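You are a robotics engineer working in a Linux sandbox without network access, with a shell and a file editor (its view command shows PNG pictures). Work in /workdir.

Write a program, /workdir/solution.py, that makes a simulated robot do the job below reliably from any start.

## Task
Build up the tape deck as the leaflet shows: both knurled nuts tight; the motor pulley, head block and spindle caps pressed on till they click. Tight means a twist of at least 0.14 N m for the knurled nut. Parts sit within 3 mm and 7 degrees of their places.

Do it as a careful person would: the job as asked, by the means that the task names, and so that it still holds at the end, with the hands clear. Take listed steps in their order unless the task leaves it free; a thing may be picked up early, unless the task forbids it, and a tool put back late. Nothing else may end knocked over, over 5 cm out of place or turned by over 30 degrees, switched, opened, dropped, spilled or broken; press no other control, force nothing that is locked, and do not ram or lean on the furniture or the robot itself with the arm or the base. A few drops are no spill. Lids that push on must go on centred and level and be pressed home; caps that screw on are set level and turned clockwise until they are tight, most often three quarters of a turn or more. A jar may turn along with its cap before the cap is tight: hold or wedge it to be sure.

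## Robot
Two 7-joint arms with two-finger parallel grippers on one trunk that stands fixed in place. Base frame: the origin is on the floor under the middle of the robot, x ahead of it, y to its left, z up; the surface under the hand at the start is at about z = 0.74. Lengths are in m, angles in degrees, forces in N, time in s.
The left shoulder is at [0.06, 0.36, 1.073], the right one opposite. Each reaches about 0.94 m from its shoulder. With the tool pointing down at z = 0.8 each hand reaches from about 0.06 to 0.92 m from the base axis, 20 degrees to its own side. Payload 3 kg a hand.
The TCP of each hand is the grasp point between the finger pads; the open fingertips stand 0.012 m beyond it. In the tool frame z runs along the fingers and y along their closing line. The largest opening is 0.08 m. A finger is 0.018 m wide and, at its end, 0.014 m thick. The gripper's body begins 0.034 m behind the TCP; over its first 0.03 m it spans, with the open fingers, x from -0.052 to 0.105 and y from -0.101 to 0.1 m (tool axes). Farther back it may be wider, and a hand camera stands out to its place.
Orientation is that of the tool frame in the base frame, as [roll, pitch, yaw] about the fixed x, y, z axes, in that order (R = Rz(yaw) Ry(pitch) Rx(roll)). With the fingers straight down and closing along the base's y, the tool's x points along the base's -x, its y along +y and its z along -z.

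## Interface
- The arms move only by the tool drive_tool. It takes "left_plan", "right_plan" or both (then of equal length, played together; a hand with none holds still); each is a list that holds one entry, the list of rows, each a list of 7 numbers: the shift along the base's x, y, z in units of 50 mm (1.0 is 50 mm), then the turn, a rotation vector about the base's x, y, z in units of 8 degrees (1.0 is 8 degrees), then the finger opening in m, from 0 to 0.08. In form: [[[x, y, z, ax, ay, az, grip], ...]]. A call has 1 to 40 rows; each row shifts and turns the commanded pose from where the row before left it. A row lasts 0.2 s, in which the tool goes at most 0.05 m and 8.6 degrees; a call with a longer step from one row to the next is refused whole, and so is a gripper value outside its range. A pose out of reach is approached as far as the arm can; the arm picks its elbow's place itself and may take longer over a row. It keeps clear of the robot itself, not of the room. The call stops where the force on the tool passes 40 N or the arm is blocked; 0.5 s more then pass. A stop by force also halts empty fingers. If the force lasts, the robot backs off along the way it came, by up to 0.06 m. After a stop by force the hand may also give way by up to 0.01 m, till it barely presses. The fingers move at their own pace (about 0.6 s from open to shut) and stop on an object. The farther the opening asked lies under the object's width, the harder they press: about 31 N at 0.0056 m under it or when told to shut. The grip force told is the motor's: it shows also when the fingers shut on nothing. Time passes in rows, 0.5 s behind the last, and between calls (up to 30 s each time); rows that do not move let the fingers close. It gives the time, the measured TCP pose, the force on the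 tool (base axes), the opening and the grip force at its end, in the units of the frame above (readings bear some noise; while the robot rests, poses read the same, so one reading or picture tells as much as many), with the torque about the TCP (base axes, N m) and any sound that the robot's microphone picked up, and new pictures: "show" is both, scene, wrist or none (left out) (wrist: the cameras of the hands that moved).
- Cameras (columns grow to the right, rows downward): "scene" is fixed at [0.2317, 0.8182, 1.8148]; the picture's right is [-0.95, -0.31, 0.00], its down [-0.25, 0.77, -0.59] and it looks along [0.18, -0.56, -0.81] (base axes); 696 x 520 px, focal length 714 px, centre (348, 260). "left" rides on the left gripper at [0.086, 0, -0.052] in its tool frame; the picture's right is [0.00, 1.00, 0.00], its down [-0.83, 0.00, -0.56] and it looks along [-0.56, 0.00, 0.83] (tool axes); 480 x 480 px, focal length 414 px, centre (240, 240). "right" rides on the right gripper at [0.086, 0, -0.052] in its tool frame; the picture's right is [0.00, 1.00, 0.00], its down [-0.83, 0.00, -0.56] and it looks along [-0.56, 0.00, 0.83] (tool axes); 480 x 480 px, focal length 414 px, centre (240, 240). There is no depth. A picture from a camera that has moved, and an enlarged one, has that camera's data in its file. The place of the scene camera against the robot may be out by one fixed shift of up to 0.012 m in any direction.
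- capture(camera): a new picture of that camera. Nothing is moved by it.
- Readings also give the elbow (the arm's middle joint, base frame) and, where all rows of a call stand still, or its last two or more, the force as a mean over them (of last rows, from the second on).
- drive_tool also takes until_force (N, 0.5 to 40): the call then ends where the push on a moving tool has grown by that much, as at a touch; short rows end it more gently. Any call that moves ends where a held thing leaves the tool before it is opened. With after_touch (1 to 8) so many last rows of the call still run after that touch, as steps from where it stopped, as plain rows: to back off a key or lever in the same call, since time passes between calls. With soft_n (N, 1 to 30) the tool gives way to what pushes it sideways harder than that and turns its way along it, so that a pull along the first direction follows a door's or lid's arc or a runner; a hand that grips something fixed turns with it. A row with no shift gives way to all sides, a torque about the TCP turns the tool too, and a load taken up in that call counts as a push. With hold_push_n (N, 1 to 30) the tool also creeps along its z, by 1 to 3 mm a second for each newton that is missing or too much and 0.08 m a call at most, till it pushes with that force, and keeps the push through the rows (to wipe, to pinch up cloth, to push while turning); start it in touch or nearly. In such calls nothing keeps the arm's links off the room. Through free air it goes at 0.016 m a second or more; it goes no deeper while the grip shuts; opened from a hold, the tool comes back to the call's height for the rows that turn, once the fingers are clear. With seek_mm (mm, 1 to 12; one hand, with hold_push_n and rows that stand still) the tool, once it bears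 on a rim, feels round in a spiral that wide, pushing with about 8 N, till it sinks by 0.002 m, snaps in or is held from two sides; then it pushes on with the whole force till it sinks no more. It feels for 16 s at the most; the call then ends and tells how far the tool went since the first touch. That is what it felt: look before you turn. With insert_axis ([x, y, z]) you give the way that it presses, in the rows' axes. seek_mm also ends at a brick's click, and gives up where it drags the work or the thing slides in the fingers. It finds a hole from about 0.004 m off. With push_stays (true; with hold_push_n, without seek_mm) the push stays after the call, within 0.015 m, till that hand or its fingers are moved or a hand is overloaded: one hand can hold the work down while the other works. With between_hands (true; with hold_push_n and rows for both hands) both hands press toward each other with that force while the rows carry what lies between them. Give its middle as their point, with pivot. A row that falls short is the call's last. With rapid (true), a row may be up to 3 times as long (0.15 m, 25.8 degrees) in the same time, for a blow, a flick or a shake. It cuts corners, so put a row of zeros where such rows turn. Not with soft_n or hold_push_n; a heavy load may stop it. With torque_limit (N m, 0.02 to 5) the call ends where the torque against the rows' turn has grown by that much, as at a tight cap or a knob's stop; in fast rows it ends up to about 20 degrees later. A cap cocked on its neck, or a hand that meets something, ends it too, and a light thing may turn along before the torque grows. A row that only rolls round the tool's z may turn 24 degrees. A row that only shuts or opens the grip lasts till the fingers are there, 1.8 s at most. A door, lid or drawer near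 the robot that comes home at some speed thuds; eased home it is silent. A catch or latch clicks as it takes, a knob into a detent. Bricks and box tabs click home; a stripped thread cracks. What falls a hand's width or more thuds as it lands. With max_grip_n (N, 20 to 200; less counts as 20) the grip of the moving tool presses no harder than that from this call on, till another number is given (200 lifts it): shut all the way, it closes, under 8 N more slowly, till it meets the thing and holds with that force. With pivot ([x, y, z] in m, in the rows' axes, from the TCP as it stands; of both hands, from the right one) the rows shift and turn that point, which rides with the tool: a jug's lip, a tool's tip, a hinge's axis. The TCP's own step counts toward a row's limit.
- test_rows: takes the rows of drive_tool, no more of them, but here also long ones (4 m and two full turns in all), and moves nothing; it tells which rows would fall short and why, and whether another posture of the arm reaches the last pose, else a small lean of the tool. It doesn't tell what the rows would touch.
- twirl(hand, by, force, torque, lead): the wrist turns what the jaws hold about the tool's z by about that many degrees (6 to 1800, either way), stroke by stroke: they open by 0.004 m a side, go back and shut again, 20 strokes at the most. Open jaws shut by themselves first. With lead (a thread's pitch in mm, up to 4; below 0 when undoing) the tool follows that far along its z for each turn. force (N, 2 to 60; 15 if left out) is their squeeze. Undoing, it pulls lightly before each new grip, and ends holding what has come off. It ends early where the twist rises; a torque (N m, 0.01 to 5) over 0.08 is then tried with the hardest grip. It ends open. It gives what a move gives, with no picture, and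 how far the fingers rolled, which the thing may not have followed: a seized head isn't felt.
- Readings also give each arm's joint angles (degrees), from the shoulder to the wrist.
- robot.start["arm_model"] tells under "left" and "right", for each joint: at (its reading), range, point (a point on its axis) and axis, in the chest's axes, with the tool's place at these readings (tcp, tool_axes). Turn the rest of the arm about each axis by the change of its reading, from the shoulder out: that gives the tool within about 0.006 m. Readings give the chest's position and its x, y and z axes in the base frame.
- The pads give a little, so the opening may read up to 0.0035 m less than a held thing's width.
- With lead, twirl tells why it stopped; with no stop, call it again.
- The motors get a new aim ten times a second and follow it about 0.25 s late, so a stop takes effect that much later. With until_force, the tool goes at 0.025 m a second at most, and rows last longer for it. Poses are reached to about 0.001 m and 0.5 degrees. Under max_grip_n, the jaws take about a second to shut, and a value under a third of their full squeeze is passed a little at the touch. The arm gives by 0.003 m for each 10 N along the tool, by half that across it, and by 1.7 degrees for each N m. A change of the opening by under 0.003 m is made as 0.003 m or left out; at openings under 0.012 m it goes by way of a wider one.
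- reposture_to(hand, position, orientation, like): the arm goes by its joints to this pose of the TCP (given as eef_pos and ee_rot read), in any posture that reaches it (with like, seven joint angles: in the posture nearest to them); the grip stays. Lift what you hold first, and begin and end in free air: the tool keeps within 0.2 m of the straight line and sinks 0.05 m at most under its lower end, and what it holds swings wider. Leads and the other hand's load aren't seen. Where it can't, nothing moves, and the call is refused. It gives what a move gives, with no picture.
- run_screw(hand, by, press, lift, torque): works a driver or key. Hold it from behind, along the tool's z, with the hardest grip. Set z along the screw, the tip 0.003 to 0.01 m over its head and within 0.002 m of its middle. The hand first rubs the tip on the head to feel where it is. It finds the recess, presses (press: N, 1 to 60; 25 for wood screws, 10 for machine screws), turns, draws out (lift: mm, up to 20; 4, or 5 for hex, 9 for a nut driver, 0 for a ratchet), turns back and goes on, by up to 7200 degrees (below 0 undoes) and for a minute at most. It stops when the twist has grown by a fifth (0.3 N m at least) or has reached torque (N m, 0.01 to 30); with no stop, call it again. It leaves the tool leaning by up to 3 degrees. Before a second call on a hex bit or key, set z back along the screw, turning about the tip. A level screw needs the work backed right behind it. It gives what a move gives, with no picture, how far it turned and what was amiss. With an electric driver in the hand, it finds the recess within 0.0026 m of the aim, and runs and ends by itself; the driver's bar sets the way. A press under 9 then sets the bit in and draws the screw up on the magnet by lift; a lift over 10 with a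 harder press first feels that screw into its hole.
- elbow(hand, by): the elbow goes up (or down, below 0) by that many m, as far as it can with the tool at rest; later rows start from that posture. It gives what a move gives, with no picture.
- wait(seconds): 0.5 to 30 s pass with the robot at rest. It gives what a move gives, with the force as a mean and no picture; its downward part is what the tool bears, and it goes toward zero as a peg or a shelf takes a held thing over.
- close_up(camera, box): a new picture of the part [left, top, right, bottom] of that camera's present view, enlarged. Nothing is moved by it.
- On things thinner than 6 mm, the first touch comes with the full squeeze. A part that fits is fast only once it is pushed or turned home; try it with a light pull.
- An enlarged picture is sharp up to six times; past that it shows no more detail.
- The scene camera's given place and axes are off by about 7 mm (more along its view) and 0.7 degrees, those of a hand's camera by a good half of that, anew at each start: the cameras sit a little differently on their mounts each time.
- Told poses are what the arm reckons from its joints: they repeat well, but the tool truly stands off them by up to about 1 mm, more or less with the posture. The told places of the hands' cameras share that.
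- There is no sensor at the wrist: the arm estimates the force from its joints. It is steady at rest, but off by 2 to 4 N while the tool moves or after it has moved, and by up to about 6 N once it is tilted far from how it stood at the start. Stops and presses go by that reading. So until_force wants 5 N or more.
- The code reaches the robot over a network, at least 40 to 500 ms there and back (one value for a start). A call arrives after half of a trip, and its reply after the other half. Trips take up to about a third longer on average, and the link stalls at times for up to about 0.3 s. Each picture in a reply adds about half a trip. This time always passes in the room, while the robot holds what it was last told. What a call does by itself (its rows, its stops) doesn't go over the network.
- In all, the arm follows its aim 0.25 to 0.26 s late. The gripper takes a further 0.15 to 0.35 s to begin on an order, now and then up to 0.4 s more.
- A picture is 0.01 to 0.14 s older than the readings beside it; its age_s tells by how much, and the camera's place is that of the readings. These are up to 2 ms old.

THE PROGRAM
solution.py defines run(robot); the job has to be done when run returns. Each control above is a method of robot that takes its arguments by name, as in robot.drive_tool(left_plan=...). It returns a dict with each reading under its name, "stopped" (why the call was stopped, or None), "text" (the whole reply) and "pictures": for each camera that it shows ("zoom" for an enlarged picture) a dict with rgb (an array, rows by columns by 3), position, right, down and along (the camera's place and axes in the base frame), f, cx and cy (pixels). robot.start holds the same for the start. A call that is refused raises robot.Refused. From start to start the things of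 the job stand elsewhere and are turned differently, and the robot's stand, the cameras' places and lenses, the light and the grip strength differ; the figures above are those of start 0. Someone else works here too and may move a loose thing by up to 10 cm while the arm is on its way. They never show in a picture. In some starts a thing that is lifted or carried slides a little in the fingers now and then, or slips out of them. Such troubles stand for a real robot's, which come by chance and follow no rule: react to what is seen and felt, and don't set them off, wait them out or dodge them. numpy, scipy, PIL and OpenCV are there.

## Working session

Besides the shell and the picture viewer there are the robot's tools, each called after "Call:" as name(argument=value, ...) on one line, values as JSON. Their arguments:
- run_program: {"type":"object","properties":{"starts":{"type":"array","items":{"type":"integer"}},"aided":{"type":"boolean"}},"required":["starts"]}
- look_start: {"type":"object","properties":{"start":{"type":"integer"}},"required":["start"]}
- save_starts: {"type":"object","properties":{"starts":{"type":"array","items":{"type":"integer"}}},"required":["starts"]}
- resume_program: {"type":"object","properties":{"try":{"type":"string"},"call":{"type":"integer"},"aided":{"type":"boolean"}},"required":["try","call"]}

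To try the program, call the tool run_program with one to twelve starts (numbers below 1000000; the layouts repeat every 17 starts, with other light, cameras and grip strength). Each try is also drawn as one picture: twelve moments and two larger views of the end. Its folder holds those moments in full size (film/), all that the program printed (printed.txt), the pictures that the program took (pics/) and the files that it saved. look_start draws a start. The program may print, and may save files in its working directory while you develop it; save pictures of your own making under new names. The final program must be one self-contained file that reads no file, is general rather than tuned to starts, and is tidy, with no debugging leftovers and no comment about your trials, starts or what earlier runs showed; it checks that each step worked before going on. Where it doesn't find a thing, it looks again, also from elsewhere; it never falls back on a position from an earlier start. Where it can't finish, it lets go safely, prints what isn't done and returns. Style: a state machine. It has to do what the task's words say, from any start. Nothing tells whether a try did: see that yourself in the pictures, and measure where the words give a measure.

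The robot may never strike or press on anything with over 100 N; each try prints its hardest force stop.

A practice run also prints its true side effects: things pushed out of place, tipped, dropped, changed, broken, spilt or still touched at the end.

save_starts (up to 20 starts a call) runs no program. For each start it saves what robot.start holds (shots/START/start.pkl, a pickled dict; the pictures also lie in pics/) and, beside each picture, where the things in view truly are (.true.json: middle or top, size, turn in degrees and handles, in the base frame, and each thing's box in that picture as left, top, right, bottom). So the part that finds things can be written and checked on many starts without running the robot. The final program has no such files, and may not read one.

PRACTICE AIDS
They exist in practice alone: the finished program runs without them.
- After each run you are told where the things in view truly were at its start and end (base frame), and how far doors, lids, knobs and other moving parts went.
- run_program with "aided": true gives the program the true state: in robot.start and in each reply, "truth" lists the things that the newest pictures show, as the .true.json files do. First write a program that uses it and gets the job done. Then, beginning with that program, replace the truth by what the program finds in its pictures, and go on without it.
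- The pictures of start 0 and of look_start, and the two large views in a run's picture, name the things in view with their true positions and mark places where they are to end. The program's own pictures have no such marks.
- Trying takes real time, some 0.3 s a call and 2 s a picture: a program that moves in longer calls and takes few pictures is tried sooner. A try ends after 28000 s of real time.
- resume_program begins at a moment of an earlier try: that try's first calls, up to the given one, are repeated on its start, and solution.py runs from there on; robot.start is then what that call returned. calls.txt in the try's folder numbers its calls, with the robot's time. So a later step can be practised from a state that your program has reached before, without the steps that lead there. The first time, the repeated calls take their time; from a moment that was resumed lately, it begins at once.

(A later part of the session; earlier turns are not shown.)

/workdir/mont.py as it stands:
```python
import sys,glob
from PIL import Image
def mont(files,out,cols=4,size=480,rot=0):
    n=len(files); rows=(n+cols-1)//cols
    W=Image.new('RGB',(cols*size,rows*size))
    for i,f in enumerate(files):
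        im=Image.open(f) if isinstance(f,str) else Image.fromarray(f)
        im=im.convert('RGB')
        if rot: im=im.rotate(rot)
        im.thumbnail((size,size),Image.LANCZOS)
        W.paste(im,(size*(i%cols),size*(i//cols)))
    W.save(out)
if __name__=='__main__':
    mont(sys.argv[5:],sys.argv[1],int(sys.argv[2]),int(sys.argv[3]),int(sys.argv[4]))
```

View /workdir/v/a.png

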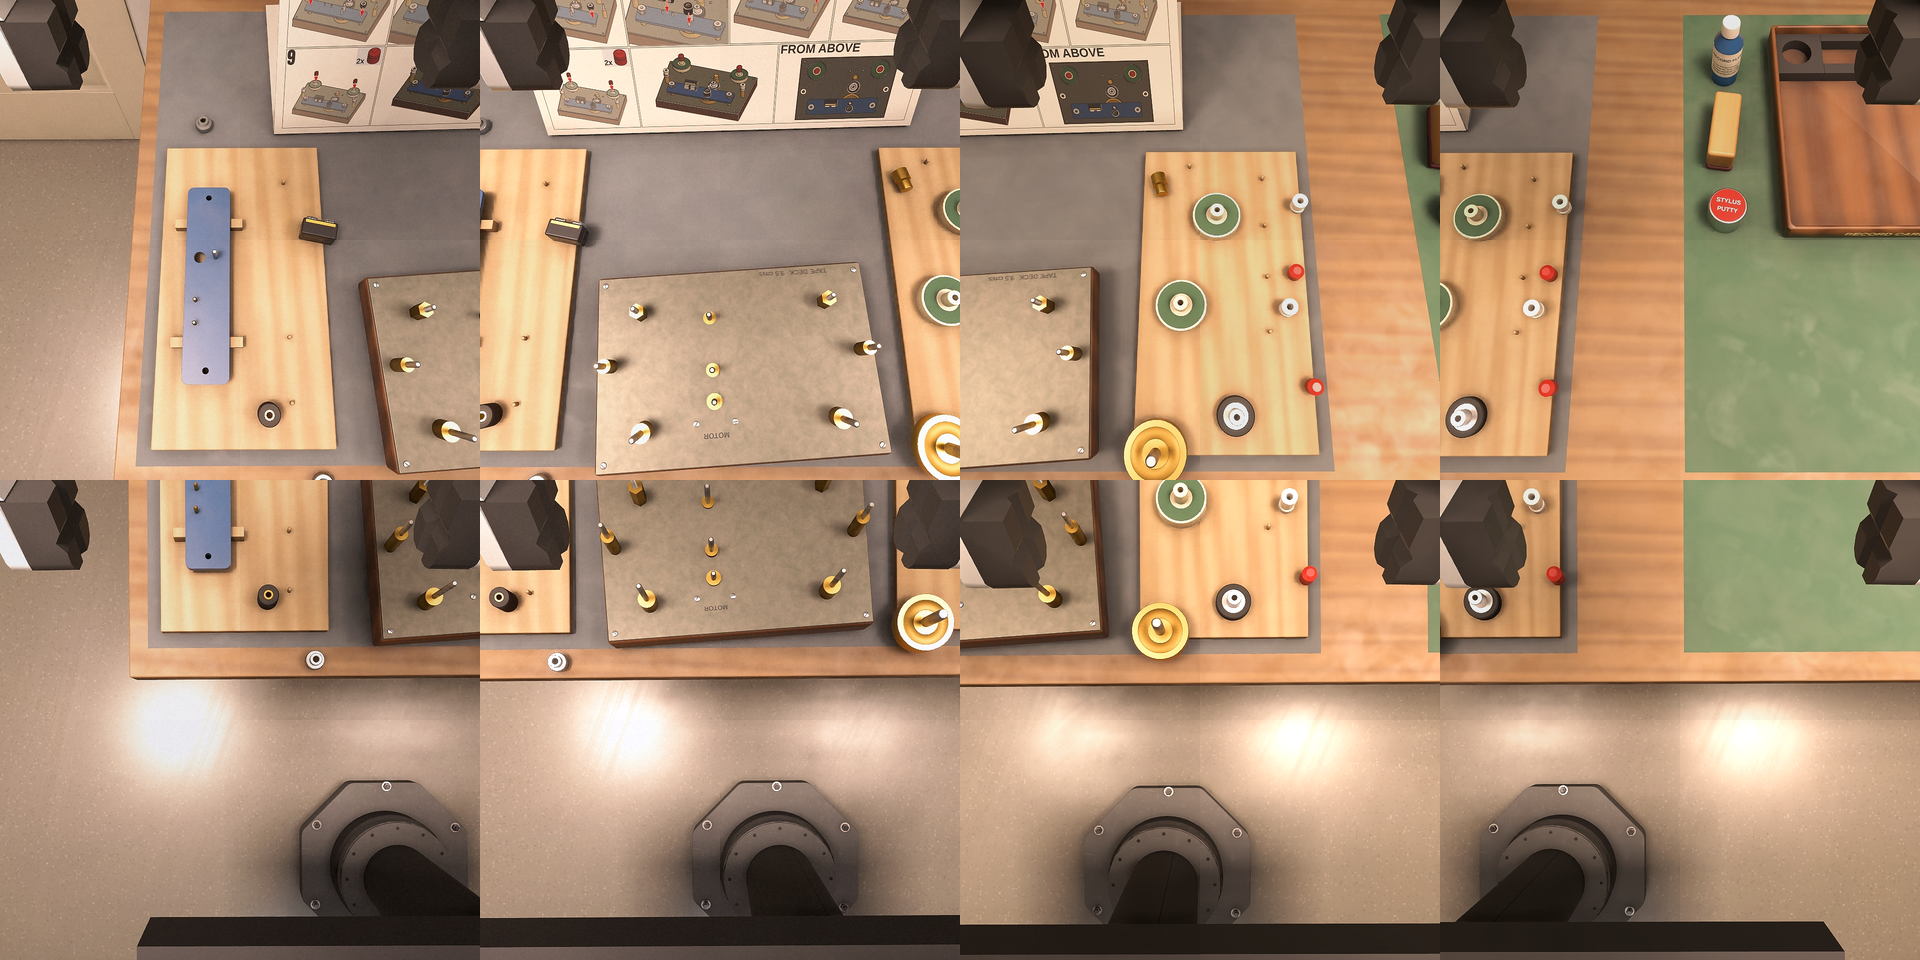

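```bash
cd /workdir; ls; wc -l src/*.py dev.py solution.py; cat src/a_geom.py src/b_shape.py
```

```text
__pycache__
dev.py
ex.py
mont.py
pics
runs
shots
solution.py
src
start0
t1.py
t2.py
t3.py
truths.py
v
   96 src/a_geom.py
  177 src/b_shape.py
   53 src/c_models.py
  177 src/d_fit.py
  175 src/g_arm.py
   62 dev.py
   36 solution.py
  776 total
"""Builds up the tape deck with a two-armed robot.

The hand cameras fit models of the deck and its parts to picture edges. A state machine takes
the parts in the leaflet's order: find, stand upright if need be, pick, fit on, fasten, check.
"""
from dataclasses import dataclass, field
from enum import Enum, auto

import cv2
import numpy as np
from scipy.optimize import least_squares
from scipy.spatial.transform import Rotation

MM = 1e-3
DEG = np.pi / 180
X, Y, Z = np.eye(3)
HANDS = ("left", "right")


# ---------------------------------------------------------------- geometry

def unit(v):
    v = np.asarray(v, float)
    return v / np.maximum(np.linalg.norm(v, axis=-1, keepdims=True), 1e-12)


def turn(vector):
    """Rotation matrix of a rotation vector."""
    return cv2.Rodrigues(np.asarray(vector, float))[0]


def turn_vector(matrix):
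    return Rotation.from_matrix(matrix).as_rotvec()


def turn_between(a, b):
    """The shortest rotation that takes direction a to direction b."""
    axis = np.cross(a, b)
    size = np.linalg.norm(axis)
    if size < 1e-9:
        axis = unit(np.cross(a, X if abs(a[0]) < 0.9 else Y))
        return np.eye(3) if a @ b > 0 else turn(axis * np.pi)
    return turn(axis / size * np.arctan2(size, a @ b))


def angle_between(a, b):
    return float(np.arccos(np.clip(unit(a) @ unit(b), -1, 1)))


def wrap(angle):
    return (angle + np.pi) % (2 * np.pi) - np.pi


def frame(rotation=None, place=(0, 0, 0)):
    pose = np.eye(4)
    if rotation is not None:
        pose[:3, :3] = rotation
    pose[:3, 3] = place
    return pose


def invert(pose):
    return frame(pose[:3, :3].T, -pose[:3, :3].T @ pose[:3, 3])


def apply(pose, points):
    return np.asarray(points, float) @ pose[:3, :3].T + pose[:3, 3]


def shifted(pose, by):
    return frame(pose[:3, :3], pose[:3, 3] + by)


def nudged(pose, twist):
    """The pose shifted by twist[:3] and turned about its own origin by twist[3:]."""
    return frame(turn(twist[3:]) @ pose[:3, :3], pose[:3, 3] + twist[:3])


def twist_between(start, end):
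    return np.r_[end[:3, 3] - start[:3, 3], turn_vector(end[:3, :3] @ start[:3, :3].T)]


def tilt_of(pose):
    return angle_between(pose[:3, 2], Z)


def yaw_of(pose):
    return float(np.arctan2(pose[1, 0], pose[0, 0]))


def spread(low, high, step):
    """Middles of equal pieces, none longer than step, between low and high."""
    count = max(1, int(np.ceil(abs(high - low) / step - 1e-9)))
    return low + (high - low) * (np.arange(count) + 0.5) / count


# ---------------------------------------------------------------- shapes

class Shape:
    """A rigid thing as its edges, its coloured skin and the solids that hide what lies behind.

    Shapes are put together from sizes in mm and answer in m.
    """

    def __init__(self, step):
        self.step = step
        self.edges = np.zeros((0, 14))   # point, tangent, two face normals, rounding, length
        self.walls = np.zeros((0, 7))    # axis point, radius, normal (outward, upward), length
        self.skin = np.zeros((0, 6))     # point, normal
        self.colours = np.zeros(0, "U8")
        self.tubes = np.zeros((0, 6))    # x, y, outer radius, inner radius, bottom, top
        self.boxes = np.zeros((0, 6))    # low corner, high corner

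    def _add_edges(self, points, tangent, first, second, length, rounding=0.0):
        rows = np.zeros((len(points), 14))
        rows[:, 0:3], rows[:, 3:6] = np.asarray(points) * MM, tangent
        rows[:, 6:9], rows[:, 9:12] = first, second
        rows[:, 12], rows[:, 13] = rounding * MM, length * MM
        self.edges = np.vstack([self.edges, rows])

    def _add_skin(self, points, normals, colour):
        rows = np.zeros((len(points), 6))
        rows[:, :3], rows[:, 3:] = np.asarray(points) * MM, normals
        self.skin = np.vstack([self.skin, rows])
        self.colours = np.r_[self.colours, [colour] * len(rows)]

    def _around(self, radius, step, least):
        angles = spread(0, 2 * np.pi, min(step / max(radius, 1e-6), 2 * np.pi / least))
        return np.c_[np.cos(angles), np.sin(angles), np.zeros(len(angles))]

    def ring(self, middle, radius, first=(0, 1), second=(0, 1), weight=1.0):
        """A level circular edge; the two face normals are given as (outward, upward)."""
        out = self._around(radius, self.step, 14)
        self._add_edges(np.array(middle) + radius * out, np.cross(Z, out),
                        first[0] * out + first[1] * Z, second[0] * out + second[1] * Z,
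                        weight * 2 * np.pi * radius / len(out))
        return self

    def line(self, start, end, first, second, rounding=0.0):
        """A straight edge between two faces; a rounded one is given by its core line."""
        start, end = np.array(start, float), np.array(end, float)
        length = np.linalg.norm(end - start)
        along = spread(0, 1, self.step / length)[:, None]
        self._add_edges(start + along * (end - start), unit(end - start), first, second,
                        length / len(along), rounding)
        return self

    def loop(self, corners, normal):
        """A closed figure drawn on a face."""
        for start, end in zip(corners, corners[1:] + corners[:1]):
            self.line(start, end, normal, normal)
        return self

    def patch(self, low, high, normal, colour):
        """A flat coloured rectangle."""
        axes = [spread(a, b, 2 * self.step) for a, b in zip(low, high)]
        self._add_skin(np.stack(np.meshgrid(*axes), -1).reshape(-1, 3), normal, colour)
        return self

    def lathe(self, profile, at=(0, 0, 0), bore=0.0):
        """A round body. Its profile, (radius, height, colour onward), runs out, up and back in."""
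        at = np.array(at, float)
        corners = np.array([corner[:2] for corner in profile], float)
        sides = np.diff(corners, axis=0)
        lengths = np.linalg.norm(sides, axis=1)
        normals = np.c_[sides[:, 1], -sides[:, 0]] / lengths[:, None]
        for i, (radius, height) in enumerate(corners):
            before, after = max(i - 1, 0), min(i, len(sides) - 1)
            if radius > 0:
                crowded = min(lengths[before], lengths[after]) < 1.2
                self.ring(at + height * Z, radius, normals[before], normals[after],
                          0.6 if crowded else 1.0)
        for i, (side, length, normal) in enumerate(zip(sides, lengths, normals)):
            if normal[0] > 0.3:
                spots = corners[i] + spread(0, 1, 0.7 * self.step / length)[:, None] * side
                rows = [(*(at + h * Z) * MM, r * MM, *normal, length / len(spots) * MM)
                        for r, h in spots]
                self.walls = np.vstack([self.walls, rows])
                tube = (at[0], at[1], corners[i:i + 2, 0].min() - 0.15, bore,
                        at[2] + corners[i, 1] + 0.02, at[2] + corners[i + 1, 1] - 0.02)
                self.tubes = np.vstack([self.tubes, np.array(tube) * MM])
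            if len(profile[i]) > 2 and length > 1.2:
                for radius, height in corners[i] + spread(0, 1, 2 * self.step / length)[:, None] * side:
                    out = self._around(radius, 2 * self.step, 6)
                    self._add_skin(at + radius * out + height * Z,
                                   normal[0] * out + normal[1] * Z, profile[i][2])
        return self

    def prism(self, corners, bottom, top, upright_edges=True):
        """The edges of an upright prism over anticlockwise corners."""
        corners = np.c_[np.array(corners, float), np.zeros(len(corners))]
        ends = np.roll(corners, -1, axis=0)
        normals = unit(np.cross(ends - corners, Z))
        for i, (start, end) in enumerate(zip(corners, ends)):
            self.line(start + top * Z, end + top * Z, normals[i], Z)
            if bottom < top:
                self.line(start + bottom * Z, end + bottom * Z, normals[i], -Z)
                if upright_edges:
                    self.line(start + bottom * Z, start + top * Z, normals[i - 1], normals[i])
        return self

    def block(self, low, high, rounding=0.0, colour=None):
        """A box with sharp or rounded edges."""
        low, high = np.array(low, float), np.array(high, float)
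        core, axes = np.array([low + rounding, high - rounding]), np.eye(3)
        for a, b, c in ((0, 1, 2), (1, 2, 0), (2, 0, 1)):
            for i, j in ((0, 0), (0, 1), (1, 0), (1, 1)):
                start = core[i, b] * axes[b] + core[j, c] * axes[c]
                self.line(start + core[0, a] * axes[a], start + core[1, a] * axes[a],
                          (2 * i - 1) * axes[b], (2 * j - 1) * axes[c], rounding)
            for side, face in ((-1, low), (1, high)) if colour else ():
                corners = core.copy()
                corners[:, a] = face[a]
                self.patch(corners[0], corners[1], side * axes[a], colour)
        return self.solid(low + 0.3 * rounding, high - 0.3 * rounding)

    def solid(self, low, high):
        """A box that only hides things."""
        self.boxes = np.vstack([self.boxes, np.r_[np.array(low) + 0.1, np.array(high) - 0.1] * MM])
        return self

    def hides(self, points, eye):
        """Which of the points lie behind this shape, seen from the eye."""
        rays = eye - points
        rays = np.where(np.abs(rays) < 1e-9, 1e-9, rays)
        hidden = np.zeros(len(points), bool)
        if len(self.tubes):
            x, y, outer, inner, bottom, top = self.tubes.T
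            ends = (bottom - points[:, 2:]) / rays[:, 2:], (top - points[:, 2:]) / rays[:, 2:]
            near, far = np.maximum(np.minimum(*ends), 0), np.minimum(np.maximum(*ends), 1)
            dx, dy, rx, ry = points[:, :1] - x, points[:, 1:2] - y, rays[:, :1], rays[:, 1:2]
            closest = np.minimum(np.maximum(-(dx * rx + dy * ry) / (rx * rx + ry * ry), near), far)
            at_closest, at_near, at_far = (np.hypot(dx + t * rx, dy + t * ry)
                                           for t in (closest, near, far))
            hidden |= ((near < far) & (at_closest < outer)
                       & (np.maximum(at_near, at_far) > inner)).any(1)
        if len(self.boxes):
            ends = [(corner - points[:, None]) / rays[:, None]
                    for corner in (self.boxes[:, :3], self.boxes[:, 3:])]
            near, far = np.minimum(*ends).max(2), np.maximum(*ends).min(2)
            hidden |= (np.maximum(near, 0) < np.minimum(far, 1)).any(1)
        return hidden

    def outline(self, eye):
        """Points, tangents and lengths of the edges and silhouettes that the eye sees."""
        edges = self.edges
        sight = unit(eye - edges[:, :3])
        first, second = ((sight * edges[:, k:k + 3]).sum(1) > 0.03 for k in (6, 9))
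        shown = np.where(edges[:, 12] > 0, first != second, first | second)
        edges, sight = edges[shown], sight[shown]
        outward = unit(np.cross(edges[:, 3:6], sight))
        outward *= np.sign((outward * (edges[:, 6:9] + edges[:, 9:12])).sum(1))[:, None]
        rows = [np.c_[edges[:, :3] + edges[:, 12:13] * outward, edges[:, 3:6], edges[:, 13]]]
        offset = eye - self.walls[:, :3]
        radius, out, up, length = self.walls[:, 3:].T
        cosine = (radius - up * offset[:, 2] / out) / np.maximum(np.hypot(*offset[:, :2].T), 1e-9)
        for side in (-1, 1):
            angle = np.arctan2(offset[:, 1], offset[:, 0]) + side * np.arccos(np.clip(cosine, -1, 1))
            radial = np.c_[np.cos(angle), np.sin(angle), np.zeros(len(angle))]
            rows.append(np.c_[self.walls[:, :3] + radius[:, None] * radial,
                              out[:, None] * Z - up[:, None] * radial, length][np.abs(cosine) < 1])
        rows = np.vstack(rows)
        rows = rows[~self.hides(rows[:, :3], eye)]
        return rows[:, :3], rows[:, 3:6], rows[:, 6]

    def surface(self, eye):
        """Points and colours of the skin that faces the eye."""
        facing = (unit(eye - self.skin[:, :3]) * self.skin[:, 3:]).sum(1) > 0.25
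        points, colours = self.skin[facing, :3], self.colours[facing]
        shown = ~self.hides(points, eye)
        return points[shown], colours[shown]
```

```bash
cd /workdir; cat src/c_models.py src/d_fit.py
```

```text
# ---------------------------------------------------------------- the things, measured in mm

EDGE_CONTRAST = 0.035

# The camera on its nominal mount, in the tool frame.
CAMERA = frame(np.c_[Y, unit((-0.8269, 0, -0.5623)), unit((-0.5623, 0, 0.8269))], (0.086, 0, -0.052))


def finger_poses(tool, opening):
    """Frames in the middle of both gripping faces; the second finger is the first, mirrored."""
    return (tool @ frame(None, (0, opening / 2, 0)),
            tool @ frame(np.diag([1.0, -1.0, 1.0]), (0, -opening / 2, 0)))


FINGER_SHADE = Shape(1).solid((-10.5, -2, -7), (10.5, 15.5, 13)).solid((-12, 5, -40), (12, 28, -4))

# The deck's frame lies in the middle of its foot; y points to the reels.
DECK_TOP = 36.0
PINS = {  # x, y, radius and height of the post, height of the pin
    "flywheel": (22, -39, 6, 2, 28), "idler": (22, 7.2, 6, 4, 26), "motor": (22, 33.4, 7, 3, 15),
    "stud 1": (-86, -47, 7, 22, 38), "stud 2": (86, -47, 7, 22, 38),
    "guide 1": (-113, -2, 6, 27, 48), "guide 2": (113, -2, 6, 27, 48),
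    "reel 1": (-84, 53, 8, 18, 54), "reel 2": (84, 53, 8, 18, 54),
}


def pin_profile(foot, tip, radius=2.45):
    return [(radius, foot, "steel"), (radius, tip - 0.85), (radius - 0.85, tip), (0, tip)]


def deck_shape():
    shape = Shape(2.0).prism([(-125.6, -84.2), (125.6, -84.2), (125.6, 84.2), (-125.6, 84.2)],
                             DECK_TOP, DECK_TOP)
    shape.edges[:, 13] *= 0.4
    for name, (x, y, radius, post, tip) in PINS.items():
        if name.startswith("stud"):
            angles = np.arange(6) * np.pi / 3 + np.pi / 2
            shape.prism(np.c_[x + radius * np.cos(angles), y + radius * np.sin(angles)],
                        DECK_TOP, DECK_TOP + post)
            shape.tubes = np.vstack([shape.tubes, np.array(
                [x, y, 0.84 * radius, 0, DECK_TOP + 0.02, DECK_TOP + post - 0.02]) * MM])
            shape.lathe(pin_profile(post, tip), (x, y, DECK_TOP))
        else:
            shape.lathe([(radius, 0, "brass"), (radius, post, "brass")] + pin_profile(post, tip),
                        (x, y, DECK_TOP))
    for x, y in ((119.2, 76.8), (-119.2, 76.8), (119.2, -76.8), (-119.2, -76.8), (5, 50.9), (39, 50.9)):
        shape.ring((x, y, DECK_TOP + 0.2), 2.4)
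    return shape.solid((-127, -85, 0), (127, 85, DECK_TOP - 0.2))


DECK = deck_shape()


# ---------------------------------------------------------------- fitting shapes to pictures

@dataclass
class Mount:
    """How a hand's camera truly sits, against where it is told to sit."""
    error: np.ndarray = field(default_factory=frame)


class View:
    """One picture, with the pose of its camera and of the fingers in front of it."""

    def __init__(self, picture, mount, opening):
        self.rgb = np.ascontiguousarray(picture["rgb"])
        self.f, self.middle = picture["f"], np.array([picture["cx"], picture["cy"]]) - 0.5
        u, _, vt = np.linalg.svd(np.c_[picture["right"], picture["down"], picture["along"]])
        self.told = frame(u @ vt, picture["position"])
        self.mount, self.opening = mount, opening
        self._levels = {}

    @property
    def pose(self):
        return self.told @ self.mount.error

    @property
    def tool(self):
        return self.told @ invert(CAMERA)

    @property
    def eye(self):
        return self.pose[:3, 3]

    def project(self, points):
        """Pixels and depths of points in the base frame."""
        local = apply(invert(self.pose), points)
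        depth = np.maximum(local[..., 2], 1e-3)
        return self.middle + self.f * local[..., :2] / depth[..., None], depth

    def on_level(self, pixels, height):
        """Where the rays through these pixels meet a level plane."""
        flat = (np.asarray(pixels, float) - self.middle) / self.f
        rays = np.concatenate([flat, np.ones_like(flat[..., :1])], -1) @ self.pose[:3, :3].T
        return self.eye + rays * (height - self.eye[2]) / rays[..., 2:]

    def inside(self, pixels, border=0.0):
        size = np.array(self.rgb.shape[1::-1]) - 1
        return ((pixels >= border) & (pixels <= size - border)).all(-1)

    def open_to(self, points, blockers=(), fingers=True):
        """Which points are hidden neither by the fingers nor by the blockers, (shape, pose)."""
        blockers = list(blockers)
        if fingers:
            blockers += [(FINGER_SHADE, pose) for pose in finger_poses(self.tool, self.opening)]
        shown = np.ones(len(points), bool)
        for shape, pose in blockers:
            local = invert(pose)
            shown &= ~shape.hides(apply(local, points), apply(local, self.eye))
        return shown

    def level(self, blur):
        """The logarithm of the picture, blurred by about so many pixels."""
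        key = int(round(2 * np.log2(max(blur, 0.7))))
        if key not in self._levels:
            smooth = cv2.GaussianBlur(self.rgb.astype(np.float32), (0, 0), 2 ** (key / 2))
            self._levels[key] = cv2.log(smooth + 24)
        return self._levels[key]

    def forget(self):
        self._levels = {}


def sample(image, pixels):
    return cv2.remap(image, pixels.astype(np.float32), None, cv2.INTER_LINEAR,
                     borderMode=cv2.BORDER_REPLICATE)


@dataclass
class Trace:
    """A shape's outline in one view."""
    points: np.ndarray      # in the base frame
    pixels: np.ndarray
    normals: np.ndarray     # across the outline, in the picture
    across: np.ndarray      # the same direction in the base frame
    lengths: np.ndarray     # of outline that each point stands for, in m
    scale: np.ndarray       # m per pixel


def trace(shape, pose, view, blockers=(), fingers=True, border=2.0):
    points, tangents, lengths = shape.outline(apply(invert(pose), view.eye))
    points, tangents = apply(pose, points), tangents @ pose[:3, :3].T
    pixels, depth = view.project(points)
    across = np.cross(tangents, unit(points - view.eye))
    foreshortening = np.linalg.norm(across, axis=1)
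    keep = view.inside(pixels, border) & (foreshortening > 0.15) & (depth > 0.02)
    keep[keep] = view.open_to(points[keep], blockers, fingers)
    across = unit(across[keep])
    flat = across @ view.pose[:3, :2]
    size = np.linalg.norm(flat, axis=1)
    return Trace(points[keep], pixels[keep], flat / size[:, None], across,
                 (lengths * foreshortening)[keep], depth[keep] * size / view.f)


def edges_near(view, line, reach):
    """The three clearest picture edges across each point of a trace: offsets in m, strengths."""
    scale = float(np.median(line.scale))
    step = max(0.6, reach / scale / 9)
    count = max(4, int(np.ceil(reach / scale / step))) + 2
    steps = np.arange(-count, count + 1) * step
    image = view.level(0.8 * step)
    pixels = line.pixels[:, None] + steps[:, None] * line.normals[:, None]
    along = line.normals[:, None, ::-1] * (1, -1) * max(1.3 * step, min(4.0, 0.25 * MM / scale))
    before, middle, after = (sample(image, pixels + k * along) for k in (-1, 0, 1))
    profile = (before + middle + after) / 3
    slope = np.linalg.norm(profile[:, 2:] - profile[:, :-2], axis=2)
    sideways = np.linalg.norm(after - before, axis=2)[:, 1:-1] * step / np.linalg.norm(along[0])
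    left, centre, right = slope[:, :-2], slope[:, 1:-1], slope[:, 2:]
    strength = centre ** 2 / (centre ** 2 + EDGE_CONTRAST ** 2 + 4 * sideways[:, 1:-1] ** 2)
    strength *= (centre > left) & (centre >= right) & view.inside(pixels[:, 2:-2])
    offsets = steps[2:-2] + step * 0.5 * (right - left) / np.maximum(2 * centre - left - right, 1e-6)
    best = np.argsort(-strength * (1 + centre), axis=1)[:, :3]
    strength = np.take_along_axis(strength, best, 1)
    offsets = np.take_along_axis(offsets, best, 1) * (strength > 0)
    return offsets * line.scale[:, None], strength


@dataclass
class Fit:
    pose: np.ndarray
    support: float          # share of the outline that lies on picture edges
    length: float           # of the outline in view, in m
    shifts: np.ndarray      # by which each view would have the thing elsewhere

    @property
    def evidence(self):
        return (self.support - 0.4) * self.length


def refine(shape, pose, views, reaches, freedom, blockers=(), fingers=True, slack=0.5 * MM):
    """Draws a pose onto the picture edges, searching ever less far (reaches, in m).

    freedom is how far the pose may be off along and about each base axis; slack is how far
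    the views may disagree with each other.
    """
    start, count = pose, len(views)
    shifts = np.zeros((count, 3))
    stiffness = np.r_[np.asarray(freedom, float), np.full(3 * count, slack if count > 1 else 1e-6)] ** -2.0
    support = length = 0.0
    for reach in reaches:
        rows = []
        for i, view in enumerate(views):
            line = trace(shape, shifted(pose, shifts[i]), view, blockers, fingers)
            if len(line.points) < 4:
                continue
            slopes = np.zeros((len(line.points), 6 + 3 * count))
            slopes[:, :3] = slopes[:, 6 + 3 * i:9 + 3 * i] = line.across
            slopes[:, 3:6] = np.cross(line.points - pose[:3, 3] - shifts[i], line.across)
            rows.append((slopes, *edges_near(view, line, reach), line.lengths,
                         np.hypot(0.45 * line.scale, 0.1 * MM)))
        if not rows:
            return Fit(pose, 0.0, 0.0, shifts)
        slopes, offsets, strength, lengths, noise = (np.concatenate(part) for part in zip(*rows))
        so_far = np.r_[twist_between(start, pose), shifts.ravel()]
        step = np.zeros(len(so_far))
        for width in reach * np.geomspace(0.6, 0.15, 6):
            blur = np.maximum(noise, width)[:, None]
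            match = strength * np.exp(-0.5 * ((offsets - (slopes @ step)[:, None]) / blur) ** 2)
            match /= match.sum(1, keepdims=True) + 0.15
            weights = match.sum(1) * lengths / (4 * MM) / blur[:, 0] ** 2
            aims = (match * offsets).sum(1) / np.maximum(match.sum(1), 1e-9)
            step = np.linalg.solve(slopes.T @ (weights[:, None] * slopes) + np.diag(stiffness),
                                   slopes.T @ (weights * aims) - stiffness * so_far)
        pose, shifts = nudged(pose, step[:6]), shifts + step[6:].reshape(-1, 3)
        misses = (offsets - (slopes @ step)[:, None]) / (2 * noise[:, None])
        length = float(lengths.sum())
        support = float((strength * np.exp(-0.5 * misses ** 2)).max(1) @ lengths) / length
    return Fit(pose, support, length, shifts)
```

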